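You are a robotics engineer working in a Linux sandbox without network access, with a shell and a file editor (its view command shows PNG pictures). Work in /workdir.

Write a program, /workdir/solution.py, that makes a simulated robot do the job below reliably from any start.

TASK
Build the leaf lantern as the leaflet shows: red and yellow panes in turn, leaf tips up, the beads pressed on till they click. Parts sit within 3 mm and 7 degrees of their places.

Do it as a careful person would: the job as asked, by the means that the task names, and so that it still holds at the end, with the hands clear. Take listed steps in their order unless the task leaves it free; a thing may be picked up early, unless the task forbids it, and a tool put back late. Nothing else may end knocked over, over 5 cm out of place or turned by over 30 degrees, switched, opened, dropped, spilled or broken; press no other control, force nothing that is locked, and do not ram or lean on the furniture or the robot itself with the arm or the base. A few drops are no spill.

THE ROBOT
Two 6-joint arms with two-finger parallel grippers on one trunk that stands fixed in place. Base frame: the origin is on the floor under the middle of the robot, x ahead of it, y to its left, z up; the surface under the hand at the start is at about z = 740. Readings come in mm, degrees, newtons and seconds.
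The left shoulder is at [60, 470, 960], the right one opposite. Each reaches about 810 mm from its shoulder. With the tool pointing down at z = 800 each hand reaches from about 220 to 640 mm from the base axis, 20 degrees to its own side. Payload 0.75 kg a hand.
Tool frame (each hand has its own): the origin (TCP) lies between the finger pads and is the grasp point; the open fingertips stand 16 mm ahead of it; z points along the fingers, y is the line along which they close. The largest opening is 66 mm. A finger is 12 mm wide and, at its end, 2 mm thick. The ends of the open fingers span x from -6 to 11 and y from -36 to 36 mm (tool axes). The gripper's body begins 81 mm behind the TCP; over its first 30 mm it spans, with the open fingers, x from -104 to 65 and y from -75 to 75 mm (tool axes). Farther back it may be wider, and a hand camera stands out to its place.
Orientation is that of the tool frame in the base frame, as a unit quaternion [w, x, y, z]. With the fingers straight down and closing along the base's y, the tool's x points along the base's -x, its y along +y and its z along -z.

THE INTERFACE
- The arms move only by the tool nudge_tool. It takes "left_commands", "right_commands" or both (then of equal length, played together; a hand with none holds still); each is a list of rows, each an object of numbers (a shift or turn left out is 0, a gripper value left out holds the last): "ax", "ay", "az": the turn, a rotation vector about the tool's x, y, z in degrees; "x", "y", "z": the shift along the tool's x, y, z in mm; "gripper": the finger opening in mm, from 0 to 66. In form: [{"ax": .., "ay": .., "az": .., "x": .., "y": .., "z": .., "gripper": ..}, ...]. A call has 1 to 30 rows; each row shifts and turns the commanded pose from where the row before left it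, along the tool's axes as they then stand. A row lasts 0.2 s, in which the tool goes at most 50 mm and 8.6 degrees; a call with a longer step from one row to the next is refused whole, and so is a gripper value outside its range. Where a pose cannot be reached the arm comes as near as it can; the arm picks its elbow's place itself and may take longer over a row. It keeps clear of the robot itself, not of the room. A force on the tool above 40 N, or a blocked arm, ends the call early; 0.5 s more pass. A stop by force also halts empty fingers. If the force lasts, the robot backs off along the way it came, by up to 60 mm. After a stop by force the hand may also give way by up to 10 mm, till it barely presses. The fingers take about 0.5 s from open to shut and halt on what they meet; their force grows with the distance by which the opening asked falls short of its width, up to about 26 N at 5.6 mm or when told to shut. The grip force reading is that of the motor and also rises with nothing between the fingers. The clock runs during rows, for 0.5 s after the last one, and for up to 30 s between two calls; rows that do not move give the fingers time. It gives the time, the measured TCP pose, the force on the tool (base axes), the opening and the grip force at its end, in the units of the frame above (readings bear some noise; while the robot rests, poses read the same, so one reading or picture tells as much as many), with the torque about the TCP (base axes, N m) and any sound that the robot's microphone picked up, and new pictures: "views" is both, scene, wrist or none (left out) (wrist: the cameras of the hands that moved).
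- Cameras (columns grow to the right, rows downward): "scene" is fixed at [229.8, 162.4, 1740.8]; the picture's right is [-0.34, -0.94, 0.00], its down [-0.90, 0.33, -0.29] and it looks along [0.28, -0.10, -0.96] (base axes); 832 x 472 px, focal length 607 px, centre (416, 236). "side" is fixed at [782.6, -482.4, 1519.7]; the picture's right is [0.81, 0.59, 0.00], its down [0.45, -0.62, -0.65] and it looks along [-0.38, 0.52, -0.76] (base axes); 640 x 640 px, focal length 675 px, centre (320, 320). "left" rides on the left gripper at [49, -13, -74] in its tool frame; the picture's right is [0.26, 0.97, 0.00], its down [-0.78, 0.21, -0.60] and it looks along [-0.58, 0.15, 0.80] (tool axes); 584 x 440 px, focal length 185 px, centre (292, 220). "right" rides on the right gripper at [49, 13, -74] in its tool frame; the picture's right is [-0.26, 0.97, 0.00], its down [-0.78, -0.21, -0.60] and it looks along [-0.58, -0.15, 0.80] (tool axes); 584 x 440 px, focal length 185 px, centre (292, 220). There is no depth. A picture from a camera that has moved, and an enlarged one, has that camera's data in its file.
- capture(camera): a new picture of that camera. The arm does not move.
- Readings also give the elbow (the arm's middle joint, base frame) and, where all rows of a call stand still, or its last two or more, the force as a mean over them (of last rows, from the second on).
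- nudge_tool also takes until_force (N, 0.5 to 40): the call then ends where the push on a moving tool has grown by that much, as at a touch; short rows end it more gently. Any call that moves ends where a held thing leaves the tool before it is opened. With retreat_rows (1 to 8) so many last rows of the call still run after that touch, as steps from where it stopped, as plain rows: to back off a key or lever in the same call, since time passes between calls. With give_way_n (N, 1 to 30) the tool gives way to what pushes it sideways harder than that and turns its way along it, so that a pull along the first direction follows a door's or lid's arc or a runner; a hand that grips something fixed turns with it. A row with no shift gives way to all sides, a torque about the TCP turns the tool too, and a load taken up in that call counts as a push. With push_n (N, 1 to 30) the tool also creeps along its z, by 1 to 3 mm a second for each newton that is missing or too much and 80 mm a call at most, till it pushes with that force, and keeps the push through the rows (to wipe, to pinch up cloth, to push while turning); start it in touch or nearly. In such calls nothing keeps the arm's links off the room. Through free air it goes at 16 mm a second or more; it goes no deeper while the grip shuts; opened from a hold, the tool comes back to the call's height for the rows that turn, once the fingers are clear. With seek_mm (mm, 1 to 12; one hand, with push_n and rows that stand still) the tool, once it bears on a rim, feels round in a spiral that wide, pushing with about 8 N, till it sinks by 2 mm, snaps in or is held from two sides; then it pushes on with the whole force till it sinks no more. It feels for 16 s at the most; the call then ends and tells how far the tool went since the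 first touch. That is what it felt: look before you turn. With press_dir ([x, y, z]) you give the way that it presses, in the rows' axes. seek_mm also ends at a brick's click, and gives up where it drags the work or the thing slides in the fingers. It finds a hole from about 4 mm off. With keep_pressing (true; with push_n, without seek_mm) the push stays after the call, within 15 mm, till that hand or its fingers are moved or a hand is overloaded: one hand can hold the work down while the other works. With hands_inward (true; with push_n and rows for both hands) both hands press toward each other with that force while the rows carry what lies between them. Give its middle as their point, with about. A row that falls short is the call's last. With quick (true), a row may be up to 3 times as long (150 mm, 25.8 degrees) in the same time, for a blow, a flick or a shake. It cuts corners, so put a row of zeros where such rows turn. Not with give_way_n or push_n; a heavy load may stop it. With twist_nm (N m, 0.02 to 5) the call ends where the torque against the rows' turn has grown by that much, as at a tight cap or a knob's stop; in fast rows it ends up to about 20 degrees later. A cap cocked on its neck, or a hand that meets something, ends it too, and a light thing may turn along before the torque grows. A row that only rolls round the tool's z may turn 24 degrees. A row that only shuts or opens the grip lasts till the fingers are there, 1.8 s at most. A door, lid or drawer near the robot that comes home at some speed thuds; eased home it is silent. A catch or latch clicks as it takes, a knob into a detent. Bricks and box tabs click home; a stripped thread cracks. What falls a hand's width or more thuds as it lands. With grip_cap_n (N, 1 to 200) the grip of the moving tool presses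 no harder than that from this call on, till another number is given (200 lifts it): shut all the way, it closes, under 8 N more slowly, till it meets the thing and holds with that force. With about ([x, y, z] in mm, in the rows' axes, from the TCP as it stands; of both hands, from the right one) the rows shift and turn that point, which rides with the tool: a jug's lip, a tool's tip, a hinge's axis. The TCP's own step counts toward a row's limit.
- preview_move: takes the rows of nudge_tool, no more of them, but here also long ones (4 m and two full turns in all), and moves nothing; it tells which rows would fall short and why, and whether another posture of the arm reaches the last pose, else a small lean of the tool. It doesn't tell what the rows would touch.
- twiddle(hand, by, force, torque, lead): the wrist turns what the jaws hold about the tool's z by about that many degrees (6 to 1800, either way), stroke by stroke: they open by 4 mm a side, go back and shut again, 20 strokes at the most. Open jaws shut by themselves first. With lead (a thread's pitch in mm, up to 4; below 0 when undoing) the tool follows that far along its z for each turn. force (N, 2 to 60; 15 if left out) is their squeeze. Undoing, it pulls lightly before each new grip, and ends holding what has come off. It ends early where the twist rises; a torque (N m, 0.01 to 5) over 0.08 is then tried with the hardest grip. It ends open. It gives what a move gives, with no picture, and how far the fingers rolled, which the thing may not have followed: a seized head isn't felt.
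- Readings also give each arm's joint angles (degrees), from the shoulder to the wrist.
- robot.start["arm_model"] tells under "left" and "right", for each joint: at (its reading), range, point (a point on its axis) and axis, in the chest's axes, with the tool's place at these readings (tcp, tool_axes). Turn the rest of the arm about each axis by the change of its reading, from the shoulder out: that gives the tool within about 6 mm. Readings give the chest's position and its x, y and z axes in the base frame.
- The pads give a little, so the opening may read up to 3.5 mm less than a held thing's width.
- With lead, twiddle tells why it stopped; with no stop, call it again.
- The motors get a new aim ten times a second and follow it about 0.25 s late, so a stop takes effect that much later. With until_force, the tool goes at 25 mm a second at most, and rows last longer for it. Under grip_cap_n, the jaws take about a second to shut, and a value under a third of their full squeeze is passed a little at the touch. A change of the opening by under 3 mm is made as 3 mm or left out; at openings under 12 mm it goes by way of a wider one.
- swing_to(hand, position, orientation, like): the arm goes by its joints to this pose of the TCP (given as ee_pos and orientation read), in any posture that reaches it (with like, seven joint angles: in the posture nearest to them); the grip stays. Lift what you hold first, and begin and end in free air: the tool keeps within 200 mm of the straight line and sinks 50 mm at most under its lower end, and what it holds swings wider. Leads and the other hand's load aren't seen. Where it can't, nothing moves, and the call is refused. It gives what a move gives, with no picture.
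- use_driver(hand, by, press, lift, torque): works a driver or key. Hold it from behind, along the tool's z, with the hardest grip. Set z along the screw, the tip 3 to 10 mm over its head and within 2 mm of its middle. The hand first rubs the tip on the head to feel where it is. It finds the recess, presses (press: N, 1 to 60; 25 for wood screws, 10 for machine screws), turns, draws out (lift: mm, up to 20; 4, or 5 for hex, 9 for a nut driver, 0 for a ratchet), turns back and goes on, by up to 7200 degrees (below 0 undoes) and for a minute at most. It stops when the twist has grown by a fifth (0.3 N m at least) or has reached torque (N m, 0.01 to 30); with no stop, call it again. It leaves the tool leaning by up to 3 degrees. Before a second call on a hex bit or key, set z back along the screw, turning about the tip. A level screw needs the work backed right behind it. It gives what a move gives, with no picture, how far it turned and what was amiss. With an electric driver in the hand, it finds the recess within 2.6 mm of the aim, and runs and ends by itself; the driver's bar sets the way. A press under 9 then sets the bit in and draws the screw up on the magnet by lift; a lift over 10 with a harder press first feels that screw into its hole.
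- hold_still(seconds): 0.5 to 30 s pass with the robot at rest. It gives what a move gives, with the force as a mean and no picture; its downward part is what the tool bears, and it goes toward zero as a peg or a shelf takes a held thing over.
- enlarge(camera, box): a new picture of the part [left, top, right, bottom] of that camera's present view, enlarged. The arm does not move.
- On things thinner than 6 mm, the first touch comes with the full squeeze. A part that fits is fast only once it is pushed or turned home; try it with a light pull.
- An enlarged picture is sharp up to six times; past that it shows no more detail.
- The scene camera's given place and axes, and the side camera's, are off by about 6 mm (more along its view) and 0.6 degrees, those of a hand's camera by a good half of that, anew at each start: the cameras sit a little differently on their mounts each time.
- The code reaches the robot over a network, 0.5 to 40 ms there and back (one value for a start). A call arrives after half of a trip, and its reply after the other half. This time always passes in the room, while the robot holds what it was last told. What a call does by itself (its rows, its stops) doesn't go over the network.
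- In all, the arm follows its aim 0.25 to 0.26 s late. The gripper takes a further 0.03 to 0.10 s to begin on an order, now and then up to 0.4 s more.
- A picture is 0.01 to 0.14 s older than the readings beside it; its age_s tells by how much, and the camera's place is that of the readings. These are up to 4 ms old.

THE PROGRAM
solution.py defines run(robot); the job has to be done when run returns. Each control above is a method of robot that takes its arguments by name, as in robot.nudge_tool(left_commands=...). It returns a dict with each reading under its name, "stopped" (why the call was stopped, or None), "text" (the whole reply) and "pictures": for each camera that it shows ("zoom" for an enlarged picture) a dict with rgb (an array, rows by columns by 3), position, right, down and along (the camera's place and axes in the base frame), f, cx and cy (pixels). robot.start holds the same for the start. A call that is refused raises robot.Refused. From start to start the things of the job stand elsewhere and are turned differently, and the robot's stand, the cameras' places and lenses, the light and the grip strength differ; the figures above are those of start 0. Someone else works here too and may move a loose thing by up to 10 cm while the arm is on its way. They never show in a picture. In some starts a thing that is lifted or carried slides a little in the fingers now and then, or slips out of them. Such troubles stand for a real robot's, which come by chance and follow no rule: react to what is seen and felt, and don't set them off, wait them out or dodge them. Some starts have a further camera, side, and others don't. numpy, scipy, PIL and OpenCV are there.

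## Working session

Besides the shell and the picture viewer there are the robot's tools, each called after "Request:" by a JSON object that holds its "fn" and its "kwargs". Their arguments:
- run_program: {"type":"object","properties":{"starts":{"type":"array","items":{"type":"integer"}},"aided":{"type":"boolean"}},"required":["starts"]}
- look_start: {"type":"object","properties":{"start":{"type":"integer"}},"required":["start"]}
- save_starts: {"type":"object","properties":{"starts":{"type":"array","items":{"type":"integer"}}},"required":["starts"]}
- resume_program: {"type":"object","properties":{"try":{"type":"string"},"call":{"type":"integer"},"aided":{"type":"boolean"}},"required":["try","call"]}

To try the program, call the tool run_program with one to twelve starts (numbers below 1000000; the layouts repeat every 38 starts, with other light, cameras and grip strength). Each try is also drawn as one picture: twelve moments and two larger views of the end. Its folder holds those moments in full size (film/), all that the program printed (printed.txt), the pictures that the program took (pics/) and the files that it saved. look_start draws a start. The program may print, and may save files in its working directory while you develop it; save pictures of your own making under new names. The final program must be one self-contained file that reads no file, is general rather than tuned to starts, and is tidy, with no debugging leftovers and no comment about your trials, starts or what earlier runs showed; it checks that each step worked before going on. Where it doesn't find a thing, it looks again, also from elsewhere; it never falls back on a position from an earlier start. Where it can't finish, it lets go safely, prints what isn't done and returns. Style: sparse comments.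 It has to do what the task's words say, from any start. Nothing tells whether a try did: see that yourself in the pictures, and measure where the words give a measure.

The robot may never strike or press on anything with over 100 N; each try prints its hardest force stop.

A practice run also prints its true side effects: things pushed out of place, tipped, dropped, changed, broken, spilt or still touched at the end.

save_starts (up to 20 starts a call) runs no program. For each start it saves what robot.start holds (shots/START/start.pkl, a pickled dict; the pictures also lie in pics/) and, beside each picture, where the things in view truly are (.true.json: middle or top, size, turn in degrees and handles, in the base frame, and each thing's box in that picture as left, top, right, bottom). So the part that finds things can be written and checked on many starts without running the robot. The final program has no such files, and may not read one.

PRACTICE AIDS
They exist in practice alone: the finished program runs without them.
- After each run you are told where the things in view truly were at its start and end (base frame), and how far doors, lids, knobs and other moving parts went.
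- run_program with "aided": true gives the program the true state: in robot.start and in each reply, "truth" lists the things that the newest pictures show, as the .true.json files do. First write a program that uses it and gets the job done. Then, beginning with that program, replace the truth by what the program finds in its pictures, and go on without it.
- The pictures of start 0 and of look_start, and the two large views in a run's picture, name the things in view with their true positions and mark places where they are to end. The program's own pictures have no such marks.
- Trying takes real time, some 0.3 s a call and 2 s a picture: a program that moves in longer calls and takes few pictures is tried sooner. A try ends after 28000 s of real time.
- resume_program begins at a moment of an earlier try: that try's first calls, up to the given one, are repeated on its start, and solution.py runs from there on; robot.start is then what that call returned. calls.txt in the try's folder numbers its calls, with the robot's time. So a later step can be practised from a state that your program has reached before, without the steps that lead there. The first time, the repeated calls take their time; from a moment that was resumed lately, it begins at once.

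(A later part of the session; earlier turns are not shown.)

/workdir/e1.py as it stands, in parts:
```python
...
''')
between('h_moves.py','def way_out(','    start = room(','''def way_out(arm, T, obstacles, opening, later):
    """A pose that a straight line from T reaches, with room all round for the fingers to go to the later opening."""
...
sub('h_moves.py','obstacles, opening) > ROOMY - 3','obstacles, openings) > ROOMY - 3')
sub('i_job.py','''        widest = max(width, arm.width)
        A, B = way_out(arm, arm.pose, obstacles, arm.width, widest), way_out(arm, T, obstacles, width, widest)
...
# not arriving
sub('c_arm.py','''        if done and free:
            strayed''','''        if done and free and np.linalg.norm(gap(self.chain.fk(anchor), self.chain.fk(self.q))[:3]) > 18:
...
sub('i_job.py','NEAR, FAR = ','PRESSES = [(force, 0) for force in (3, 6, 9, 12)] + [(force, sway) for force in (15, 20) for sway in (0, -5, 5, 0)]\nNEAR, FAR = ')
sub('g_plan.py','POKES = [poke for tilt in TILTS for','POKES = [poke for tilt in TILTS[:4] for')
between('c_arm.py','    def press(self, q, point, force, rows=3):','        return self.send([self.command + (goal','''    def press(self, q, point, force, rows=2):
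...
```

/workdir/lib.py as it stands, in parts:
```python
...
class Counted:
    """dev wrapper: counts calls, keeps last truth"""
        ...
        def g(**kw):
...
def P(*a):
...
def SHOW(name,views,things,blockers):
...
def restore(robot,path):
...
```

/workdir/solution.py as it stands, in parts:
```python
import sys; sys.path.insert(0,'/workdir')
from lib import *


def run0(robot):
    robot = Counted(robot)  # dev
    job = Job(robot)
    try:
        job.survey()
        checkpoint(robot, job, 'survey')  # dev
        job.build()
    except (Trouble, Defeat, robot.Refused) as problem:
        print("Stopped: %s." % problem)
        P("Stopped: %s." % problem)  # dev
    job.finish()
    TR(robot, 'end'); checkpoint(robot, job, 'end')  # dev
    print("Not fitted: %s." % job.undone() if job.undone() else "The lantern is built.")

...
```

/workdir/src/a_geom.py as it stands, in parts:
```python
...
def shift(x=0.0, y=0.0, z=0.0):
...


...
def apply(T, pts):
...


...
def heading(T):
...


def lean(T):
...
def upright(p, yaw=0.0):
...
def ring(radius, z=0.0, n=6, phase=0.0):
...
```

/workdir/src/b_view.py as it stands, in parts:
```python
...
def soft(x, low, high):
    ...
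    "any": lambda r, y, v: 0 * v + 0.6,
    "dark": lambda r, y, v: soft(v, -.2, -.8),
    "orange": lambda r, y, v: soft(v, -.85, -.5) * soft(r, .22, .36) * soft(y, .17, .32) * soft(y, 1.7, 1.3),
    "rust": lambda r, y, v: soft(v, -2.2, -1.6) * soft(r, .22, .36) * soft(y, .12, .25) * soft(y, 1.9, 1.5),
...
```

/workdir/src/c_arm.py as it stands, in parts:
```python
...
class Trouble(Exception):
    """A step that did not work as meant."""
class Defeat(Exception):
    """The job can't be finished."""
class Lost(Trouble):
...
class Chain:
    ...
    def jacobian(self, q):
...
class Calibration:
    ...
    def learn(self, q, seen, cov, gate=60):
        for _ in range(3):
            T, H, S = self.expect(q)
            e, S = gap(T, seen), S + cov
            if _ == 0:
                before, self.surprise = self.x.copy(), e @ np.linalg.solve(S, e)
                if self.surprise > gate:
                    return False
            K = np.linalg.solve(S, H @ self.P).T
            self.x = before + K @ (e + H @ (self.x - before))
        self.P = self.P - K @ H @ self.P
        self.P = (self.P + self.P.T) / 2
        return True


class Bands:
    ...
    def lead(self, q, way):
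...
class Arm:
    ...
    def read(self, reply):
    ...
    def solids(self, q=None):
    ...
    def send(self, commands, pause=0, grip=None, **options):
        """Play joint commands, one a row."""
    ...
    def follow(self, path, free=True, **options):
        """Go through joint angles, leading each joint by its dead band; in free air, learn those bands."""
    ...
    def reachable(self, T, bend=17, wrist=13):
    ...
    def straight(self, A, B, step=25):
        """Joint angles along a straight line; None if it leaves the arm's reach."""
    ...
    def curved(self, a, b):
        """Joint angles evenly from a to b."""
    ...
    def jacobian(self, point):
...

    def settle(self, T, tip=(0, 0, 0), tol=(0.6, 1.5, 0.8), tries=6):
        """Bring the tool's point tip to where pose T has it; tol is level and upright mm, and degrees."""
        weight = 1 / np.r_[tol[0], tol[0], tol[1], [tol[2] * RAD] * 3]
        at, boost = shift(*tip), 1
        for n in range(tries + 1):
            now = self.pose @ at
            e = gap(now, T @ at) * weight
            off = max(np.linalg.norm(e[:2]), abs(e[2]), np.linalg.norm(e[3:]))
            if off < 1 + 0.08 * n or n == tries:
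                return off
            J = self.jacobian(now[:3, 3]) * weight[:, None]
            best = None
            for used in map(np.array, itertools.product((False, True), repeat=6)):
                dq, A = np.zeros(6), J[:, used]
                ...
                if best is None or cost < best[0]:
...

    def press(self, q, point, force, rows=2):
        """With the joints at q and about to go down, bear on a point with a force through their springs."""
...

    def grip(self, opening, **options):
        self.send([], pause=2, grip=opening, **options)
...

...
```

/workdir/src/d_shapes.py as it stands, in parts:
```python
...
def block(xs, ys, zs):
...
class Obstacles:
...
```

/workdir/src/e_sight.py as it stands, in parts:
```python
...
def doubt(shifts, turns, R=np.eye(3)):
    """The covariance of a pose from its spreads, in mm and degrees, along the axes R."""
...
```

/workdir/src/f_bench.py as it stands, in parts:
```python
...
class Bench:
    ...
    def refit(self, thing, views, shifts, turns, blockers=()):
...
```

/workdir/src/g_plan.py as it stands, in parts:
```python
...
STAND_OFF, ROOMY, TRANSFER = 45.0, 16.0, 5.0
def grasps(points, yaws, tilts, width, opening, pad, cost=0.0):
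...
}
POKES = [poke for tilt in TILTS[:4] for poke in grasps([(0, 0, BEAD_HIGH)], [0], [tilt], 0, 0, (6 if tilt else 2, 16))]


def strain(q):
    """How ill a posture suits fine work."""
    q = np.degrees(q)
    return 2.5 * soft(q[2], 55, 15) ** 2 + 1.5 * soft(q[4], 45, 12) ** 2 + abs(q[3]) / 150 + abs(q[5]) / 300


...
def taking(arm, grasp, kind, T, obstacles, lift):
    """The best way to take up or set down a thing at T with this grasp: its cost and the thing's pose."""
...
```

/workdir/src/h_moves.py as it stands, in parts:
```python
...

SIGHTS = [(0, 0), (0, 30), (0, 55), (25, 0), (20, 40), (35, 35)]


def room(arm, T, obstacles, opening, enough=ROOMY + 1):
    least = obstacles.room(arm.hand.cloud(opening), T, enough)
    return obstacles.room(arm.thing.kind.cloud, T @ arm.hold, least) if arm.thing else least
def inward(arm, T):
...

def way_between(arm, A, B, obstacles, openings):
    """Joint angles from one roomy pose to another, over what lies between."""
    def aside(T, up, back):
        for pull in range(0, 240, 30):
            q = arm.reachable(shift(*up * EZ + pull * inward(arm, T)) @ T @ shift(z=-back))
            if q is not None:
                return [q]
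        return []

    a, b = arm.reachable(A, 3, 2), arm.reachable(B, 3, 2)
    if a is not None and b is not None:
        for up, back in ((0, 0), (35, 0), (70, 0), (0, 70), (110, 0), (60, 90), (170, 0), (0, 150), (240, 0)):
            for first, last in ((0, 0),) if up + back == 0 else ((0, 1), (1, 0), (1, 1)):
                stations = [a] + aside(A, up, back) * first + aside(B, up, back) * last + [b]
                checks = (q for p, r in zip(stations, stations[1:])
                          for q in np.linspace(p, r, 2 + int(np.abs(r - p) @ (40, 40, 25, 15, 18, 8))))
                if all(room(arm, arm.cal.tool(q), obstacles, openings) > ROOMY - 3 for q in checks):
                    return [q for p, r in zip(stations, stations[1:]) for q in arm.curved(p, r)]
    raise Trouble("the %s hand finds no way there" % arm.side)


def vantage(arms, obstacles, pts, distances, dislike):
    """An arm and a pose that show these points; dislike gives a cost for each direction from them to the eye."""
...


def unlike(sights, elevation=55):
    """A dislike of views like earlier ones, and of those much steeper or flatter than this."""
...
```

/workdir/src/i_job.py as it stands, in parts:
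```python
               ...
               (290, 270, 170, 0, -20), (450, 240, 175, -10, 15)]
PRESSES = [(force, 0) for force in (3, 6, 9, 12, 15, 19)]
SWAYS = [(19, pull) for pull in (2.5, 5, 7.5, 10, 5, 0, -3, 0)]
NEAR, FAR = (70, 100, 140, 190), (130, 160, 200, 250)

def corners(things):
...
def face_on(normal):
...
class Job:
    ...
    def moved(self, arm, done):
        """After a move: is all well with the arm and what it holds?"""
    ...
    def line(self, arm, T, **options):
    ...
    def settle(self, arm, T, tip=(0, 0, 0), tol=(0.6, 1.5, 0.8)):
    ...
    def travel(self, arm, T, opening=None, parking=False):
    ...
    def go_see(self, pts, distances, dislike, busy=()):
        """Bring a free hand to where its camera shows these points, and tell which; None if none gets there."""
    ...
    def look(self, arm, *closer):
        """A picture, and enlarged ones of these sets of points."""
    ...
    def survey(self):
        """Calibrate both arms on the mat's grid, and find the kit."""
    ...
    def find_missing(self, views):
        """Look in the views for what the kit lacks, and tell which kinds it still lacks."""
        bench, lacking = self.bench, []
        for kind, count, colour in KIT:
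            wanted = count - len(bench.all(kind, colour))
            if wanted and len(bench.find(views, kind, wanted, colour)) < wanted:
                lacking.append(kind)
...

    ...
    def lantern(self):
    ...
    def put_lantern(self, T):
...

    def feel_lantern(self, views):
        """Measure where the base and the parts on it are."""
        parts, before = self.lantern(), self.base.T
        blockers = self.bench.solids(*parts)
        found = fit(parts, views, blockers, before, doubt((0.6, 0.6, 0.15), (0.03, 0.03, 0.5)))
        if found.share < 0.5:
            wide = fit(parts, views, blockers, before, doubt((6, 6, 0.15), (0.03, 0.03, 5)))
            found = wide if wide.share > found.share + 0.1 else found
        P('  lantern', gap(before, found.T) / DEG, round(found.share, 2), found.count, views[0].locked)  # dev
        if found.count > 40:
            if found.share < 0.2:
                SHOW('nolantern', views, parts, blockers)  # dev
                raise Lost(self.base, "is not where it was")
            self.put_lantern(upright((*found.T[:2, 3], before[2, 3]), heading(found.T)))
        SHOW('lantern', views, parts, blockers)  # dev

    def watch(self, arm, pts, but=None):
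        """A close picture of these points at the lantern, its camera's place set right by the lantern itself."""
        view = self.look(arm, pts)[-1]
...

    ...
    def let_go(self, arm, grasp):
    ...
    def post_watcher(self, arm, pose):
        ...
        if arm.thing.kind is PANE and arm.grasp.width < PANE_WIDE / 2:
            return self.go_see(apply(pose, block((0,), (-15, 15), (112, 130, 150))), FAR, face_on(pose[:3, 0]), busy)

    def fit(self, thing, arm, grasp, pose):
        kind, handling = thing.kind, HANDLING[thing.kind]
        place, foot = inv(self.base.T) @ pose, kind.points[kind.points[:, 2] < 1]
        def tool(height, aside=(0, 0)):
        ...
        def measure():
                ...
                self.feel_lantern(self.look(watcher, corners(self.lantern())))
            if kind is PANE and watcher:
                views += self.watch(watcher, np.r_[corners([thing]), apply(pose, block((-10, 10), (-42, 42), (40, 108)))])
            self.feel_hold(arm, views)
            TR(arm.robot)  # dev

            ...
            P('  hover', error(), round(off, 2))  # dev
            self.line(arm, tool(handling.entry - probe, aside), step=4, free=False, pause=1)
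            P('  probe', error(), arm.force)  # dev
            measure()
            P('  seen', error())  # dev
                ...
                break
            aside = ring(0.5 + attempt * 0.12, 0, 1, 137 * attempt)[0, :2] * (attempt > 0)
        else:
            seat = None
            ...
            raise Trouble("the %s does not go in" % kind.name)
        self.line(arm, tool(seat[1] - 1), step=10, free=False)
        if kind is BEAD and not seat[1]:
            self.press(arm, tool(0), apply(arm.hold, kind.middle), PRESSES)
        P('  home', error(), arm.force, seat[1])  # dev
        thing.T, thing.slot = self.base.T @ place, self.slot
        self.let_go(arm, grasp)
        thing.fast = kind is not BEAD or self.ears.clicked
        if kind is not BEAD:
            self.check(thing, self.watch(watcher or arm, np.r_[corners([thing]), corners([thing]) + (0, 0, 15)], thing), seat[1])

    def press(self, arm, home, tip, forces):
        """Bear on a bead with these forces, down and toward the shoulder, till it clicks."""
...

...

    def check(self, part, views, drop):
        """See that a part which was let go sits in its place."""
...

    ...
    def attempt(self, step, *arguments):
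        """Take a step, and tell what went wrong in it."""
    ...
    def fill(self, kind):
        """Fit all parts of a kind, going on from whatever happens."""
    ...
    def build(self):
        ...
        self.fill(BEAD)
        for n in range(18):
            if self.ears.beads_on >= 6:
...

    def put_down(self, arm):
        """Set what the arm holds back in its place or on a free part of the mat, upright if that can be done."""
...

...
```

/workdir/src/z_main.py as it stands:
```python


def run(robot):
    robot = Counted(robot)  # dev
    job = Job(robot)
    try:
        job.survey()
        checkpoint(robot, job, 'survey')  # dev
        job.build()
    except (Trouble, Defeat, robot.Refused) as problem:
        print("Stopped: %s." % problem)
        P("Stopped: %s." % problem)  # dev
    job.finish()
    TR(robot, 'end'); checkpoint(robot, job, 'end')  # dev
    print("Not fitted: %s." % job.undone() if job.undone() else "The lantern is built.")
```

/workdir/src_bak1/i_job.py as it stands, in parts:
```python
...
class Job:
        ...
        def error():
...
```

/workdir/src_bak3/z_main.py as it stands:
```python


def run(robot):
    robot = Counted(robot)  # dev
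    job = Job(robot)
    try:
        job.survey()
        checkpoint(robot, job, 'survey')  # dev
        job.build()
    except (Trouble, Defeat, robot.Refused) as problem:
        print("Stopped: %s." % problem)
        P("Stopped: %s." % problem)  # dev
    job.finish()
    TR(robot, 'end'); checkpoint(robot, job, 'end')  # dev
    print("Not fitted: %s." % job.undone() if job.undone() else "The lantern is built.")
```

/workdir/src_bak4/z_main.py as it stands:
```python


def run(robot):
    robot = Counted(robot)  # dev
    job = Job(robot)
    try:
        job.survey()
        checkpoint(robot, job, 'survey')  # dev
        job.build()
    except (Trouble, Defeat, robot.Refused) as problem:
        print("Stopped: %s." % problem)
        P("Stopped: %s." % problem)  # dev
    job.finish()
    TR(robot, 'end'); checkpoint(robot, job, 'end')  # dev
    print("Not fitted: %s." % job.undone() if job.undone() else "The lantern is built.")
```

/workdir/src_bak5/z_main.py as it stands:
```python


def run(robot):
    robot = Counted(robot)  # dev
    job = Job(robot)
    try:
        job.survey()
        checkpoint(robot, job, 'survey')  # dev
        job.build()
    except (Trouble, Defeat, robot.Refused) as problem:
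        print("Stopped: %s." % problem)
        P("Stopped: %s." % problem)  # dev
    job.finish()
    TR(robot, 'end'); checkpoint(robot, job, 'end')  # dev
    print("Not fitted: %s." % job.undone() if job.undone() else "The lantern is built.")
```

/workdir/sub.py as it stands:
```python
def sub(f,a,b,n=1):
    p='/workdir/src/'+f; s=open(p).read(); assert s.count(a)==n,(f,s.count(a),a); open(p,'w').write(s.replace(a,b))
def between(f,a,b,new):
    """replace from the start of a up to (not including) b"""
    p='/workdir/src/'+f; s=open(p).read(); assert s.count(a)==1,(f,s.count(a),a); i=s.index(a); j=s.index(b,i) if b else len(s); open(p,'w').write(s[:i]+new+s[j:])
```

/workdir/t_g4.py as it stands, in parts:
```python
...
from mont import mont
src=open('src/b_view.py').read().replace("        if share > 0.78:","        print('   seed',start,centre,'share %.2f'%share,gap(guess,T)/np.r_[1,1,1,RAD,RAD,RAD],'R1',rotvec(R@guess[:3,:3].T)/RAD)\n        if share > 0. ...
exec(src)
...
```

```bash
cd /workdir && cat > ed1.py <<'EOF'
from sub import *
# ---- arm
between('c_arm.py','    def press(self, q, point, force, rows=2):','    def grip(self, opening','''    def descend(self, T, tip):
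        """A short way down to T in which the shoulder doesn't rise, as it would then give way at the least touch."""
        path = self.straight(self.pose, T, 4)
        if path is None:
            raise Trouble("no straight way for the %s arm" % self.side)
        J = self.jacobian(apply(self.pose, tip)) / np.r_[1, 1, 1, [5 * RAD] * 3][:, None]
        trade = np.insert(np.linalg.lstsq(np.delete(J, 1, 1), -J[:, 1], rcond=None)[0], 1, 1)
        return self.follow([q + trade * max(0, self.q[1] - q[1]) for q in path], free=False, pause=1)

    def press(self, q, point, force, aside):
        """From the joint angles q, bear down on a point with a force through their springs, aiming so far aside."""
        J = self.jacobian(point)[:3]
        give = J.T / self.STIFFNESS[:, None]
        goal = q + give @ (np.linalg.solve(J @ give, aside) - force * EZ) + self.bands.lead(q, np.r_[0, 0.6, 0, 0, 0, 0])
        return self.send([(self.command + goal) / 2, goal], pause=2)

''')
sub('c_arm.py','tol=(0.6, 1.5, 0.8), tries=6):','tol=(0.6, 1.5, 0.8), tries=9):')
# ---- plan
between('g_plan.py','POKES = [','\n\n\ndef strain','''PRESSING = grasps([(0, 0, BEAD_HIGH / 2 + 1.5)], [0], range(-30, 61, 15), 15.6, 29, (2.5, 12.5))''')
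# ---- moves
between('h_moves.py','def way_between(','def vantage(','''def way_between(arm, A, B, obstacles, openings):
    """Joint angles from one roomy pose to another, over or round what lies between."""
    def aside(T, up, back, least):
        for pull in range(least, 240, 30):
            q = arm.reachable(shift(*up * EZ + pull * inward(arm, T)) @ T @ shift(z=-back))
            if q is not None:
                return [q]
        return []

    a, b = arm.reachable(A, 3, 2), arm.reachable(B, 3, 2)
    if a is not None and b is not None:
        for margin, detour in itertools.product((ROOMY - 3, ROOMY / 2), DETOURS):
            for first, last in ((0, 1), (1, 0), (1, 1)) if any(detour) else ((0, 0),):
                stations = [a] + aside(A, *detour) * first + aside(B, *detour) * last + [b]
                checks = (q for p, r in zip(stations, stations[1:])
                          for q in np.linspace(p, r, 2 + int(np.abs(r - p) @ (40, 40, 25, 15, 18, 8))))
                if all(room(arm, arm.cal.tool(q), obstacles, openings) > margin for q in checks):
                    return [q for p, r in zip(stations, stations[1:]) for q in arm.curved(p, r)]
    raise Trouble("the %s hand finds no way there" % arm.side)


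''')
sub('h_moves.py','''(20, 40), (35, 35)]
''','''(20, 40), (35, 35)]
# So far up, back along the tool, and toward the shoulder.
DETOURS = [(0, 0, 0), (35, 0, 0), (70, 0, 0), (0, 70, 0), (110, 0, 0), (60, 90, 0), (170, 0, 0), (0, 150, 0),
           (110, 0, 60), (170, 0, 60), (240, 0, 0), (170, 0, 120), (240, 0, 120)]
''')
# ---- job
between('i_job.py','PRESSES = [','NEAR, FAR','''PRESSES = (2, 5, 8, 11, 14, 17, 20, 23)
''')
between('i_job.py','    def press(self, arm, home, tip, forces):','    def check(self, part','''    def press(self, arm, home):
        """Bear on the bead in the fingers harder and harder till it clicks, keeping it over its place."""
        tip = apply(arm.hold, BEAD.middle)
        q, point, aside = arm.q, apply(home, BEAD.middle), np.zeros(3)
        self.ears.clicked, goals = False, [(force, 0) for force in PRESSES] + [(PRESSES[-1], to) for to in ring(1.5, 0, 4)]
        for force, to in goals:
            off = apply(arm.pose, tip) - point
            if self.ears.clicked or off[2] < -3.5 or np.hypot(*off[:2]) > 4.5 or arm.force[2] > 33:
                break
            aside += 0.8 * (to - off) * (1, 1, 0)
            if not arm.press(q, point, force, aside):
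                break
            P('  press', force, aside[:2], apply(arm.pose, tip) - point, 'dq', (arm.q - q) / RAD, 'lead', (arm.command - arm.q) / RAD, arm.force, self.ears.clicked, self.ears.beads_on)  # dev

    def click(self, bead):
        """Grip a bead anew on its pin, and press it home."""
        obstacles = Obstacles(self.bench.fixed + self.bench.solids(bead))
        ways = [(found[0] + grasp.cost + arm.parked + self.failures["click", arm, grasp.name], arm, grasp, found[1])
                for arm in self.arms for grasp in PRESSING if (found := taking(arm, grasp, BEAD, bead.T, obstacles, 15))]
        if not ways or self.failures["click"] > 5:
            raise Defeat("a bead could not be pressed home")
        _, arm, grasp, pose = min(ways, key=lambda way: way[0])
        self.failures.update(["click", ("click", arm, grasp.name)])
        place = inv(self.base.T) @ pose
        P('click', arm.side, grasp.name)  # dev
        self.travel(arm, pose @ grasp.pose @ shift(z=-STAND_OFF), grasp.opening)
        for back in (20, 0):
            self.feel_lantern(self.look(arm, corners([bead]) - (0, 0, 8)))
            self.line(arm, self.base.T @ place @ grasp.pose @ shift(z=-back), step=8)
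            self.settle(arm, self.base.T @ place @ grasp.pose @ shift(z=-back), tol=(0.8, 1, 1.5))
        if arm.grip(0) > grasp.width - 4:
            arm.hold = inv(arm.pose) @ shift(*(apply(arm.pose @ inv(grasp.pose), BEAD.middle) - bead.middle) * (1, 1, 0)) @ bead.T
            self.press(arm, arm.pose @ arm.hold)
        self.let_go(arm, grasp)
        bead.fast |= self.ears.clicked
        if not self.ears.clicked:
            self.check(bead, self.watch(arm, corners([bead]) - (0, 0, 8), bead), 0)

''')
EOF
python3 ed1.py; sed -n '/    def fit(self, thing/,/    def press/p' src/i_job.py | head -5
```

```text
    def fit(self, thing, arm, grasp, pose):
        kind, handling = thing.kind, HANDLING[thing.kind]
        place, foot = inv(self.base.T) @ pose, kind.points[kind.points[:, 2] < 1]

        def tool(height, aside=(0, 0)):
```

```bash
cd /workdir && cat > ed2.py <<'EOF'
from sub import *
between('i_job.py','    def press(self, arm, home):','    def check(self, part','''    def press(self, arm, tip, point):
        """Bear on the bead in the fingers harder and harder till it clicks, keeping its middle, tip, over a point."""
        q, aside = arm.q, np.zeros(3)
        for force, sway in [(force, 0) for force in PRESSES] + [(PRESSES[-1], sway) for sway in ring(1.5, 0, 4)]:
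            off = apply(arm.pose, tip) - point
            if self.ears.clicked or off[2] < -3.5 or np.hypot(*off[:2]) > 4.5 or arm.force[2] > 33:
                break
            aside += 0.8 * (sway - off) * (1, 1, 0)
            if not arm.press(q, point, force, aside):
                break
            P('  press', force, aside[:2], apply(arm.pose, tip) - point, 'dq', (arm.q - q) / RAD, 'lead', (arm.command - arm.q) / RAD, arm.force, self.ears.clicked, self.ears.beads_on)  # dev

    def click(self, bead):
        """Grip a bead anew on its pin, and press it home."""
        obstacles = Obstacles(self.bench.fixed + self.bench.solids(bead))
        ways = [(found[0] + grasp.cost + arm.parked + self.failures["click", arm, grasp.name], arm, grasp, found[1])
                for arm in self.arms for grasp in PRESSING if (found := taking(arm, grasp, BEAD, bead.T, obstacles, 15))]
        if not ways or self.failures["click"] > 5:
            raise Defeat("a bead could not be pressed home")
        _, arm, grasp, pose = min(ways, key=lambda way: way[0])
        self.failures.update(["click", ("click", arm, grasp.name)])
        place, tip = inv(self.base.T) @ pose @ grasp.pose, apply(inv(grasp.pose), BEAD.middle)
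        P('click', arm.side, grasp.name)  # dev
        self.travel(arm, self.base.T @ place @ shift(z=-STAND_OFF), grasp.opening)
        for back in (20, 0):
            self.feel_lantern(self.look(arm, corners([bead]) - (0, 0, 8)))
            self.line(arm, self.base.T @ place @ shift(z=-back), step=8)
            self.settle(arm, self.base.T @ place @ shift(z=-back), tip, (0.8, 1, 1.5))
        self.ears.clicked = False
        if arm.grip(0) > grasp.width - 4:
            self.press(arm, tip, apply(arm.pose, tip))
        P('  regrip', arm.width); SHOW('pressed', self.look(arm, corners([bead])), [bead], []); TR(arm.robot)  # dev
        self.let_go(arm, grasp)
        bead.fast |= self.ears.clicked
        if not self.ears.clicked:
            self.check(bead, [], 0)

    def rise(self, bead):
        """How far a bead stands over its place."""
        arm = self.go_see(bead.middle + ring(9), FAR, unlike([], 20))
        views = self.watch(arm, apply(bead.T, ROUND_PIN), bead) if arm else []
        found = self.bench.refit(bead, views, (0.4, 0.4, 1.5), (0, 0, 0))
        P('  rise', bead.slot, gap(bead.T, found.T)[:3], round(found.share, 2), found.count); TR(self.arms[0].robot)  # dev
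        return found.T[2, 3] - bead.T[2, 3]

''')
sub('i_job.py','''NEAR, FAR =''','''ROUND_PIN, ROUND_GROOVES = block((-25, 25), (-25, 25), (-12, 30)), block((-10, 10), (-42, 42), (40, 108))
NEAR, FAR =''')
sub('i_job.py','''            return self.go_see(apply(pose, block((0,), (-15, 15), (112, 130, 150))), FAR, face_on(pose[:3, 0]), busy)
''','''            return self.go_see(apply(pose, block((0,), (-15, 15), (112, 130, 150))), FAR, face_on(pose[:3, 0]), busy)
        if arm.thing.kind is BEAD and lean(tools[0]) < 158:
            return self.go_see(apply(pose, np.r_[ring(7, 13), ring(3, 6)]), FAR, face_on(tools[0][:3, 1]), busy)
''')
sub('i_job.py','''            if kind is PANE and watcher:
                views += self.watch(watcher, np.r_[corners([thing]), apply(pose, block((-10, 10), (-42, 42), (40, 108)))])
''','''            if kind is not ROOF and watcher:
                views += self.watch(watcher, np.r_[corners([thing]), apply(pose, ROUND_PIN if kind is BEAD else ROUND_GROOVES)])
''')
sub('i_job.py','''            self.line(arm, tool(handling.entry - probe, aside), step=4, free=False, pause=1)
            P('  probe', error(), arm.force)  # dev
''','''            unstrained = self.base.T
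            if kind is BEAD:
                self.moved(arm, arm.descend(tool(handling.entry - probe, aside), arm.hold[:3, 3]))
            else:
                self.line(arm, tool(handling.entry - probe, aside), step=4, free=False, pause=1)
            P('  probe', error(), arm.force)  # dev
''')
sub('i_job.py','''                break
            aside = ring(''','''                break
            self.line(arm, tool(handling.entry + 7), step=6, free=False)
            aside = ring(''')
sub('i_job.py','''        self.line(arm, tool(seat[1] - 1), step=10, free=False)
        if kind is BEAD and not seat[1]:
            self.press(arm, tool(0), apply(arm.hold, kind.middle), PRESSES)
''','''        if kind is BEAD and not seat[1]:
            self.put_lantern(unstrained)
            self.moved(arm, arm.descend(tool(0), arm.hold[:3, 3]))
            self.press(arm, apply(arm.hold, kind.middle), apply(self.base.T @ place, kind.middle))
        else:
            self.line(arm, tool(seat[1] - 1), step=10, free=False)
''')
sub('i_job.py','''        if kind is not BEAD:
            self.check(thing, self.watch(''','''        if not (kind is BEAD and thing.fast):
            self.check(thing, self.watch(''')
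between('i_job.py','        for n in range(18):','    def put_down','''        for _ in range(3):
            for bead in sorted(self.bench.all(BEAD), key=self.rise, reverse=True) if self.ears.beads_on < 6 else ():
                if self.ears.beads_on < 6 and bead in self.lantern():
                    self.failures.clear()
                    self.attempt(self.click, bead)
                    self.fill(BEAD)
        if self.ears.beads_on < 6:
            raise Defeat("a bead came loose and could not be pressed home")

''')
between('i_job.py','    def feel_lantern(self, views):','    def watch(self','''    def feel_lantern(self, views):
        """Measure where the base and the parts on it are, and tell how much of their outline shows there."""
        parts, before = self.lantern(), self.base.T
        blockers = self.bench.solids(*parts)
        found = fit(parts, views, blockers, before, doubt((0.6, 0.6, 0.15), (0.03, 0.03, 0.5)))
        if found.share < 0.5:
            wide = fit(parts, views, blockers, before, doubt((6, 6, 0.15), (0.03, 0.03, 5)))
            found = wide if wide.share > found.share + 0.1 else found
        P('  lantern', gap(before, found.T) / DEG, round(found.share, 2), found.count, views and views[0].locked)  # dev
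        if found.count > 40 and found.share >= 0.2:
            self.put_lantern(upright((*found.T[:2, 3], before[2, 3]), heading(found.T)))
        elif found.count > 40 and self.base in self.bench.things:
            SHOW('nolantern', views, parts, blockers)  # dev
            raise Lost(self.base, "is not where it was")
        if views: SHOW('lantern', views, parts, blockers)  # dev
        return found.share

''')
sub('i_job.py','''        bench, lacking = self.bench, []
''','''        bench, lacking = self.bench, []
        if self.base and not bench.all(BASE) and self.feel_lantern(views) > 0.38:
            bench.things.append(self.base)
''')
sub('b_view.py','''    "dark": lambda r, y, v: soft(v, -.2, -.8),
''','')
EOF
python3 ed2.py; grep -n "self.base = \|self.base and\|self.base not" src/i_job.py; grep -n "POKES\|SWAYS\|\"dark\"" src/*.py
```

```text
46:        self.bench = self.base = self.lost = self.slot = None
149:        if self.base and not bench.all(BASE) and self.feel_lantern(views) > 0.38:
156:            if self.base not in (None, base):
159:            self.base = self.base or base
233:        return [t for t in self.bench.things if t is not self.base and t.slot is not None] + [self.base]
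src/d_shapes.py:129:SPOKES = [turn(EZ, 60 * k) @ shift(PIN_RING) for k in range(6)]
src/d_shapes.py:138:            [(apply(S @ turn(EZ, 180), triangle(4.15, 6.7, BASE_TOP)), EZ, "wood") for S in SPOKES], 6,
src/d_shapes.py:143:            [(apply(S, ring(2.9, z, 8)), n, "wood") for S in SPOKES for z, n in ((0, -EZ), (ROOF_THICK, EZ))], 6,
src/i_job.py:8:    POST: [S @ upright((0, 0, POST_FOOT), 180) for S in SPOKES],
src/i_job.py:11:    BEAD: [S @ shift(z=POST_FOOT + POST_TOP + ROOF_THICK) for S in SPOKES],
```

```bash
cd /workdir && cat >> lib.py <<'EOF'
def pick(robot,options):
    """dev: restore the checkpoint that matches the robot's present joint angles"""
    best=None
    for o in options:
        r=Counted(robot,int(o[1])); job=restore(r,'/workdir/runs/%s/ck_%04d.pkl'%(o[0],int(o[1])))
        d=sum(np.abs(a.q-np.array(robot.start[a.side+'_joint angles'])[JOINTS]*RAD).sum() for a in job.arms)
        if best is None or d<best[0]: best=d,r,job,o
    P('resumed',best[3],best[0]); return best[1:]
EOF
cat > build.py <<'EOF'
import glob,sys,re,shutil,os
mode=sys.argv[1] if len(sys.argv)>1 else ''
if mode in('dev','resume'):
    s="import sys; sys.path.insert(0,'/workdir')\nfrom lib import *\n"+open('src/z_main.py').read()
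    if mode=='resume':
        opts=[(a.split('@',2)+['pass'])[:3] for a in sys.argv[2:]]
        s=s.replace('robot = Counted(robot)','robot, job, o = pick(robot, %r)'%opts).replace('    job = Job(robot)\n','').replace('job.survey()','exec(o[2], globals(), locals())')
    s=s.replace('def run(robot):','def run0(robot):')+"""
def run(robot):
    import traceback
    try: run0(robot)
    except Exception: P(traceback.format_exc()); print('CRASH',traceback.format_exc()[-300:])
"""
else:
    s=''.join(l for f in sorted(glob.glob('src/[a-z]_*.py')) for l in open(f) if not l.rstrip().endswith('# dev'))
open('solution.py','w').write(s); compile(s,'solution.py','exec'); print(len(s.splitlines()),'lines')
EOF
grep -n "roof 0" runs/028_start{52,76,56}/log.txt | cut -c1-80
python3 build.py resume 028_start52@652 028_start76@661 '028_start56@785@Job.press=lambda s,*a,_p=Job.press,_c=itertools.count(): _p(s,*a) if next(_c)%2 else None'; cat solution.py; python3 -c "
from lib import *
job=restore(None,'runs/028_start52/ck_0652.pkl')
for k in range(6):
    T=job.base.T@SLOTS[BEAD][k]; ob=Obstacles(job.bench.fixed+job.bench.solids())
    print(k,[(a.side[0],g.name[2],round(f[0]+g.cost,1)) for a in job.arms for g in PRESSING if (f:=taking(a,g,BEAD,T,ob,15))])
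a=job.arms[1]
print(a.jacobian(a.pose[:3,3])[:3])
"
```

```text
runs/028_start52/log.txt:552:roof 0 from [390.34 278.32   0.  ] 1.6 [('take', 'l
runs/028_start52/log.txt:562:roof 0 from [390.49 278.34  13.48] 0.7 [('fit', 'l'
runs/028_start52/log.txt:586:checkpoint 652 roof 0 cpu 104 {'swi': (2, 0.68), 'n
runs/028_start76/log.txt:537:roof 0 from [382.4  318.19   0.  ] 0.9 [('take', 'l
runs/028_start76/log.txt:547:roof 0 from [382.56 317.65  15.46] 0.4 [('fit', 'l'
runs/028_start76/log.txt:571:checkpoint 661 roof 0 cpu 110 {'swi': (2, 0.55), 'n
runs/028_start56/log.txt:737:roof 0 from [355.22 301.48   0.  ] 1.0 [('take', 'l
runs/028_start56/log.txt:747:roof 0 from [356.58 300.53  13.7 ] 0.4 [('fit', 'l'
runs/028_start56/log.txt:771:checkpoint 785 roof 0 cpu 80 {'swi': (2, 0.61), 'nu
21 lines
import sys; sys.path.insert(0,'/workdir')
from lib import *


def run0(robot):
    robot, job, o = pick(robot, [['028_start52', '652', 'pass'], ['028_start76', '661', 'pass'], ['028_start56', '785', 'Job.press=lambda s,*a,_p=Job.press,_c=itertools.count(): _p(s,*a) if next(_c)%2 else None']])  # dev
    try:
        exec(o[2], globals(), locals())
        checkpoint(robot, job, 'survey')  # dev
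        job.build()
    except (Trouble, Defeat, robot.Refused) as problem:
        print("Stopped: %s." % problem)
        P("Stopped: %s." % problem)  # dev
    job.finish()
    TR(robot, 'end'); checkpoint(robot, job, 'end')  # dev
    print("Not fitted: %s." % job.undone() if job.undone() else "The lantern is built.")

def run(robot):
    import traceback
    try: run0(robot)
    except Exception: P(traceback.format_exc()); print('CRASH',traceback.format_exc()[-300:])
0 [('l', -30, np.float64(3.1)), ('l', 30, np.float64(1.3)), ('l', 45, np.float64(2.2)), ('l', 60, np.float64(2.9))]
1 [('l', -30, np.float64(3.0)), ('l', -15, np.float64(1.8)), ('l', 15, np.float64(0.6)), ('l', 30, np.float64(1.2)), ('l', 45, np.float64(2.3)), ('l', 60, np.float64(2.9)), ('r', 60, np.float64(3.1))]
2 [('l', -30, np.float64(3.0)), ('l', -15, np.float64(1.7)), ('l', 15, np.float64(0.5)), ('l', 30, np.float64(1.2)), ('l', 45, np.float64(2.3)), ('l', 60, np.float64(2.9)), ('r', -30, np.float64(3.5)), ('r', 30, np.float64(1.9)), ('r', 45, np.float64(2.1)), ('r', 60, np.float64(2.9))]
3 [('l', -30, np.float64(3.0)), ('l', -15, np.float64(2.2)), ('l', 15, np.float64(1.1)), ('l', 30, np.float64(1.1)), ('l', 45, np.float64(2.2)), ('l', 60, np.float64(2.9)), ('r', -30, np.float64(3.0)), ('r', -15, np.float64(2.8)), ('r', 30, np.float64(1.1)), ('r', 45, np.float64(2.2)), ('r', 60, np.float64(2.9))]
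4 [('l', -30, np.float64(3.7)), ('l', 30, np.float64(1.9)), ('l', 45, np.float64(2.1)), ('l', 60, np.float64(3.0)), ('r', -30, np.float64(3.0)), ('r', 30, np.float64(1.1)), ('r', 45, np.float64(2.2)), ('r', 60, np.float64(2.9))]
5 [('l', 45, np.float64(2.3)), ('r', 45, np.float64(1.9)), ('r', 60, np.float64(2.9))]
[[-367.79  -17.68 -202.48 -101.73 -153.56    0.35]
 [ 395.54  -15.08 -172.69  128.66 -110.66   -0.19]
 [   0.   -539.62 -353.68   22.36  -62.76    0.  ]]
```

Request:
{"fn": "resume_program", "kwargs": {"try": "028_start52", "call": 652, "aided": true}}

```text
start 52: the program ran to its end; ended at 1286 s after 420 calls; force stops 0; side effects: none; picture: runs/029_start52/film.png
truly, at the start (base frame, mm): lantern base middle [532.0, 40.0, 763.0], turned -90.0 degrees; electric tea light middle [386.0, -16.0, 768.0], turned 79.0 degrees; grooved post middle [542.0, 320.0, 809.0], turned -90.0 degrees; grooved post middle [542.0, 265.0, 809.0], turned -90.0 degrees; grooved post middle [542.0, 210.0, 809.0], turned -90.0 degrees; grooved post middle [622.0, 320.0, 809.0], turned -90.0 degrees; grooved post middle [622.0, 265.0, 809.0], turned -90.0 degrees; grooved post middle [622.0, 210.0, 809.0], turned -90.0 degrees; red leaf pane middle [513.0, -105.0, 793.0], turned -90.0 degrees; yellow leaf pane middle [618.0, -105.0, 793.0], turned -90.0 degrees; red leaf pane middle [513.0, -190.0, 793.0], turned -90.0 degrees; yellow leaf pane middle [618.0, -190.0, 793.0], turned -90.0 degrees; red leaf pane middle [513.0, -275.0, 793.0], turned -90.0 degrees; yellow leaf pane middle [618.0, -275.0, 793.0], turned -90.0 degrees; lantern roof middle [402.0, 268.0, 764.0], turned 35.0 degrees; wooden bead middle [375.0, -282.0, 757.0],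 turned -17.0 degrees
truly, at the end (base frame, mm): lantern base middle [532.0, 40.0, 763.0], turned -90.0 degrees; electric tea light middle [532.0, 39.0, 791.0], turned 92.0 degrees; grooved post middle [586.0, 8.0, 824.0], turned -30.0 degrees; grooved post middle [478.0, 9.0, 824.0], turned -151.0 degrees; grooved post middle [533.0, 101.0, 824.0], turned -151.0 degrees; grooved post middle [586.0, 70.0, 824.0], turned -90.0 degrees; grooved post middle [532.0, -22.0, 824.0], turned -89.0 degrees; grooved post middle [479.0, 71.0, 824.0], turned -90.0 degrees; red leaf pane middle [559.0, 86.0, 822.0], turned -30.0 degrees; yellow leaf pane middle [506.0, -7.0, 822.0], turned -30.0 degrees; red leaf pane middle [478.0, 39.0, 822.0], turned -90.0 degrees; yellow leaf pane middle [505.0, 86.0, 822.0], turned -150.0 degrees; red leaf pane middle [559.0, -7.0, 822.0], turned -150.0 degrees; yellow leaf pane middle [586.0, 39.0, 822.0], turned -90.0 degrees; lantern roof middle [533.0, 40.0, 883.0], turned 150.0 degrees; wooden bead middle [586.0, 8.0, 882.0], turned -165.0 degrees
The lantern is built.
```

```bash
cd /workdir; ls runs | tail -3
```

```text
028_start76
028_start78
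029_start52
```

```bash
cd /workdir && grep -E '^(bead|click)|TROUBLE|!!|Stopped|hover|probe|seen|press|watch' runs/029_start52/log.txt | cut -c1-200 | sed 's/from.*\[(.take/ [take/' | grep -v "take.*fit" | head -120
```

```text
bead 5 from [ 362.85 -272.28   14.79] 2.5 [('fit', 'r', ((0, 0, 7.9), 0, 45), 1)]
  watch [ 0.21  0.96  0.24 -0.   -0.   -0.02] 0.4 67
  watch [ 0.3   0.88  0.33 -0.   -0.   -0.02] 0.4 62
  hover [ 0.08  0.01 10.65 -0.14  0.08 -0.09] 1.13
  probe [-0.3   0.18  1.87  0.23 -0.18 -0.11] [-0.5  0.4  2.8]
  watch [ 0.39  0.7   0.14 -0.   -0.    0.06] 0.47 47
  seen [-0.67 -0.28  1.56  0.24 -0.23 -0.04]
  press 2 [ 0.37 -0.13] [-0.54  0.07  1.52] dq [-0.   -0.03  0.11  0.02 -0.09  0.04] lead [-0.07 -0.58 -0.42  0.25  0.55 -0.31] [2.18 2.35 7.29] False 0
  press 5 [ 0.8  -0.19] [-0.77 -0.53  1.18] dq [-0.11 -0.1   0.25  0.54 -0.03 -0.35] lead [ 0.02 -0.02 -0.24 -0.3   1.07  0.08] [4.87 4.78 9.8 ] False 0
  !! None heard: snap
  press 8 [1.42 0.23] [-1.44 -2.17  0.21] dq [-0.1  -0.16  0.27  0.03  0.55  0.01] lead [ 0.01  0.57  0.05  0.19  0.88 -0.27] [ 1.2   1.3  11.09] True 1
  TROUBLE the bead is not where it was
bead 0 from [368.22 -74.88  19.44] 2.0 [('fit', 'l', ((0, 0, 7.9), 0, 30), 1)]
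  watch [ 0.26  0.35 -0.09  0.   -0.    0.05] 0.56 131
  watch [ 0.34  0.13 -0.06 -0.   -0.    0.16] 0.59 122
  hover [ 0.2  -0.07 12.49  0.01 -0.32 -0.09] 0.47
  probe [-0.57 -0.76  2.75 -0.06 -0.04 -0.04] [ 1.1 -1.2  1.5]
  watch [ 0.48  0.07  0.03 -0.   -0.01  0.33] 0.62 113
  seen [-0.44 -0.55  2.48  0.25  0.33  0.15]
  press 2 [0.53 1.01] [-0.72 -0.57  1.28] dq [-0.   -0.02  0.06 -0.18  0.07  0.2 ] lead [-0.06 -0.78 -0.02  0.22  0.04 -0.13] [-0.79  1.05  5.4 ] False 1
  press 5 [1.1  1.47] [-1.11 -0.28  1.17] dq [-0.01 -0.07  0.15 -0.18  0.13  0.21] lead [-0.11 -0.29  0.19  0.18  0.39 -0.14] [ 5.44 -3.46  9.43] False 1
  press 8 [1.99 1.69] [-2.37  1.1   1.08] dq [-0.1  -0.08  0.    0.01  0.89  0.23] lead [-0.07  0.19  0.63 -0.05 -0.07 -0.15] [-0.62  0.58 10.46] False 1
  press 11 [3.89 0.81] [-1.1   0.45  1.15] dq [-0.1  -0.11  0.21  0.01  0.22  0.19] lead [-0.09  0.77  0.68 -0.09  0.45 -0.11] [ 4.23 -3.09 13.01] False 1
  !! None heard: snap
  press 14 [4.77 0.45] [-1.5   1.1   0.03] dq [-0.11 -0.13  0.39 -0.08  0.2   0.32] lead [-0.09  1.27  0.78 -0.05  0.66 -0.25] [ 2.65 -1.31 14.62] True 2
bead 4 from [ 536.13 -138.82   15.8 ] 1.8 [('fit', 'r', ((0, 0, 7.9), 0, 30), 1)]
  watch [ 0.03  0.05 -0.14 -0.   -0.   -0.18] 0.56 77
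  watch [ 0.15 -0.18 -0.29 -0.   -0.   -0.13] 0.55 76
  hover [-0.49  0.07 11.19 -0.26  0.45  0.09] 1.09
  probe [-0.01 -0.35  1.    0.13 -0.14  0.09] [2.1 2.3 6.7]
  watch [ 0.02  0.02 -0.33 -0.   -0.   -0.1 ] 0.64 60
  seen [-0.25 -0.69  1.21  0.19 -0.27  0.06]
  press 2 [0.64 0.71] [-1.32 -0.79  1.17] dq [ 0.05 -0.   -0.   -0.07  0.1   0.1 ] lead [-0.11 -0.98  0.59  0.28 -0.59 -0.34] [2.85 2.3  4.04] False 2
  press 5 [1.69 1.34] [-0.59 -0.12  0.99] dq [ 0.04 -0.03  0.2  -0.02 -0.48  0.06] lead [-0.12 -0.46  0.65  0.23  0.1  -0.3 ] [ 4.71  4.08 10.39] False 2
  press 8 [2.16 1.43] [-1.58 -1.21  0.71] dq [ 0.04 -0.39  0.94 -0.03 -0.85  0.05] lead [-0.13  0.35  0.2   0.23  0.83 -0.29] [ 4.58  4.33 13.02] False 2
  !! None heard: snap
  press 11 [3.43 2.4 ] [-2.21 -2.05 -0.22] dq [ 0.02 -0.4   1.04 -0.03 -0.66  0.06] lead [-0.13  0.88  0.36  0.23  0.66 -0.3 ] [ 3.89  3.55 13.49] True 3
bead 3 from [ 547.06 -183.05   17.49] 2.5 [('fit', 'r', ((0, 0, 7.9), 0, 15), 1)]
  hover [-0.02  0.51 10.61 -0.06  0.26 -0.02] 1.16
  probe [ 1.15  0.82  5.1  -0.12  0.14 -0.03] [0.8 1.4 0.8]
  seen [ 1.61  0.63  6.71  0.08 -0.22  0.09]
  hover [ 0.06 -0.28 12.88  0.11 -0.2   0.01] 0.73
  probe [ 1.05  0.35  8.65  0.19 -0.4   0.02] [2.9 3.6 1.3]
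  seen [ 1.82  0.52  9.44  0.4  -0.67  0.11]
  hover [-0.47  0.46 11.01  0.12 -0.55  0.09] 0.83
  probe [ 0.02  0.25  0.89  0.14 -0.17 -0.01] [-4.8 -4.4  2.9]
  seen [-0.36 -0.24  1.05 -0.08 -0.03  0.05]
  press 2 [-0.06 -1.52] [-0.17  1.12  1.57] dq [-0.    0.23 -0.26 -0.08  0.36 -0.05] lead [-0.22 -0.98  0.1   0.24 -0.01 -0.19] [-4.81 -5.38 -0.36] False 3
  press 5 [ 0.08 -2.42] [-0.66  0.52  1.11] dq [-0.01  1.3  -2.38 -0.05  2.04  0.02] lead [-0.26 -1.66  2.5   0.21 -1.3  -0.25] [-5.06 -5.62  2.24] False 3
  press 8 [ 0.6  -2.84] [-0.34  0.06  0.44] dq [-0.15  0.76 -1.16  0.21  1.21 -0.16] lead [-0.19 -0.7   1.54 -0.06 -0.27 -0.07] [ 4.52  5.76 13.  ] False 3
  !! None heard: snap
  press 11 [ 0.88 -2.89] [-1.2  -1.62 -1.2 ] dq [-0.19  0.69 -0.79  0.21  1.42 -0.28] lead [-0.17 -0.21  1.43 -0.06 -0.27  0.04] [ 3.96  4.17 14.4 ] True 4
bead 1 from [ 437.98 -242.07   15.75] 5.4 [('fit', 'r', ((0, 0, 7.9), 0, 60), 1)]
  watch [-0.6   1.9   0.67  0.01 -0.02  0.16] 0.57 287
  watch [-0.61  1.92  0.71  0.01 -0.02  0.18] 0.6 266
  hover [ 0.3   0.13 10.92 -0.01  0.53  0.2 ] 0.9
  probe [-0.15  0.13  2.15 -0.01  0.11 -0.2 ] [-1.6 -2.2  3. ]
  watch [-0.18  1.87  0.59  0.   -0.01  0.09] 0.64 267
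  seen [-0.18 -0.49  1.89  0.05  0.31 -0.52]
  press 2 [0.1  0.34] [-0.32  0.04  1.85] dq [-0.    0.1  -0.32  0.82  0.14 -0.96] lead [-0.08 -1.12  0.89 -1.33 -0.47  1.7 ] [-2.11 -3.54  3.09] False 4
  press 5 [0.36 0.31] [-0.21 -0.38  1.76] dq [ 0.05  0.1  -0.22  0.19  0.27 -0.12] lead [-0.16 -0.64  1.12 -0.52 -0.32  0.86] [-1.09 -0.97  5.93] False 4
  press 8 [0.53 0.61] [-0.3  -0.51  1.67] dq [ 0.07  0.09 -0.17  0.07  0.31  0.01] lead [-0.21 -0.11  1.39 -0.22 -0.21  0.73] [1.4  3.28 9.06] False 4
  press 11 [0.77 1.02] [-0.51 -0.57  1.48] dq [ 0.1   0.04  0.07 -0.56  0.19  0.46] lead [-0.29  0.46  1.46  0.57  0.01  0.28] [ 2.67  5.63 13.5 ] False 4
  press 14 [1.17 1.48] [-0.61 -0.67  1.45] dq [ 0.09  0.01  0.09 -0.36  0.22  0.34] lead [-0.35  1.02  1.75  0.54 -0.01  0.41] [-0.52  0.89 15.97] False 4
  press 17 [1.66 2.02] [-0.73 -0.7   1.25] dq [ 0.1  -0.01  0.14 -0.36  0.19  0.35] lead [-0.43  1.57  1.99  0.71  0.    0.4 ] [ 0.71  2.8  19.05] False 4
  press 20 [2.24 2.58] [-0.68 -0.88  1.24] dq [ 0.01 -0.14  0.38 -0.18 -0.11  0.11] lead [-0.44  2.26  2.05  0.69  0.25  0.65] [ 3.1   6.77 22.72] False 4
  press 23 [2.79 3.28] [-0.48 -1.    1.17] dq [ 0.03 -0.14  0.53 -0.9  -0.2   0.93] lead [-0.55  2.82  2.17  1.55  0.27 -0.18] [ 1.88  5.63 24.38] False 4
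  press 23 [4.37 4.08] [-0.31 -0.5   1.13] dq [-0.15 -0.19  0.45  0.36 -0.64 -0.34] lead [-0.61  3.01  2.14  0.24 -0.15  1.08] [-2.57 -1.6  26.08] False 4
  press 23 [4.62 5.68] [0.22 0.05 1.15] dq [-0.24 -0.16  0.55  0.02 -1.14  0.12] lead [-0.59  3.12  1.96  0.51 -0.17  0.66] [-2.17 -0.47 24.58] False 4
  press 23 [3.24 5.64] [0.41 0.02 1.06] dq [-0.23 -0.15  0.63 -0.48 -1.22  0.52] lead [-0.43  3.03  1.93  1.02  0.29  0.29] [-0.72  2.78 23.99] False 4
  press 23 [2.92 4.43] [ 0.25 -0.11  1.07] dq [-0.2  -0.17  0.67 -0.59 -1.13  0.33] lead [-0.38  2.95  1.96  1.15  0.69  0.46] [-1.29  1.   27.45] False 4
  watch [ 0.36 -0.24  0.07 -0.01 -0.01  0.1 ] 0.71 159
click left ((0, 0, 9.4), 0, 15)
  press 2 [0. 0.] [ 0.24 -0.11 -0.39] dq [-0.01 -0.01  0.11  0.01 -0.2   0.1 ] lead [-0.04 -0.55 -0.31  0.08  0.17 -0.09] [ 1.53 -1.17  1.62] False 4
  press 5 [-0.19  0.09] [-1.1   1.2  -1.64] dq [-0.03  0.09  0.05 -0.02  0.35  0.02] lead [-0.02 -0.27  0.02  0.09 -0.07 -0.01] [-3.    2.13  3.06] False 4
  press 8 [ 0.69 -0.87] [-0.94  0.3  -1.82] dq [ 0.02  0.06  0.2   0.03 -0.    0.06] lead [-0.04  0.2   0.11  0.03  0.18 -0.05] [ 1.54 -1.43  9.67] False 4
  press 11 [ 1.44 -1.11] [-1.22  0.52 -1.93] dq [ 0.03  0.05  0.21 -0.01  0.08  0.09] lead [-0.07  0.63  0.34  0.06  0.15 -0.08] [ 0.65 -0.36 11.89] False 4
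  !! None heard: snap
  press 14 [ 2.41 -1.53] [-1.28  0.63 -3.34] dq [ 0.01  0.06  0.48  0.05 -0.2   0.07] lead [-0.07  1.05  0.32 -0.02  0.41 -0.06] [ 2.84 -2.57 15.07] True 5
bead 2 from [ 320.77 -114.81    8.79] 2.6 [('fit', 'r', ((0, 0, 7.9), 0, 30), 1)]
  watch [0.37 0.5  0.1  0.01 0.   0.1 ] 0.7 189
  watch [ 0.3   0.26 -0.01  0.01  0.    0.09] 0.7 185
  hover [-0.04  0.35 10.5   0.15  0.26  0.16] 1.25
  probe [ 0.29 -0.21  2.52 -0.01  0.14  0.17] [4.4 5.  1.2]
  watch [-0.05  0.65 -0.02  0.    0.   -0.1 ] 0.68 163
  seen [ 0.19 -0.02  2.62  0.28 -0.16 -0.02]
  press 2 [-0.6  -0.58] [-0.19 -0.48  1.61] dq [ 0.02  0.13 -0.49 -0.03  0.91  0.01] lead [-0.07 -2.01  2.36  0.18 -1.46 -0.12] [-1.87 -2.5   1.68] False 5
  press 5 [-0.45 -0.19] [-0.09 -0.36  1.3 ] dq [ 0.02  0.11 -0.37 -0.05  0.75 -0.05] lead [-0.06 -1.53  2.54  0.23 -0.97 -0.06] [2.09 2.79 7.21] False 5
  press 8 [-0.37  0.1 ] [-0.64 -0.93  1.07] dq [ 0.02  0.21 -0.61  0.02  1.2  -0.06] lead [-0.05 -1.16  3.08  0.2  -1.05 -0.05] [ 2.08  2.72 10.1 ] False 5
  !! None heard: snap
  press 11 [0.14 0.84] [-1.37 -1.63 -0.64] dq [ 0.07  0.39 -0.78 -0.1   1.59  0.06] lead [-0.1  -0.86  3.53  0.35 -1.27 -0.17] [ 3.1   4.02 13.36] True 6
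```

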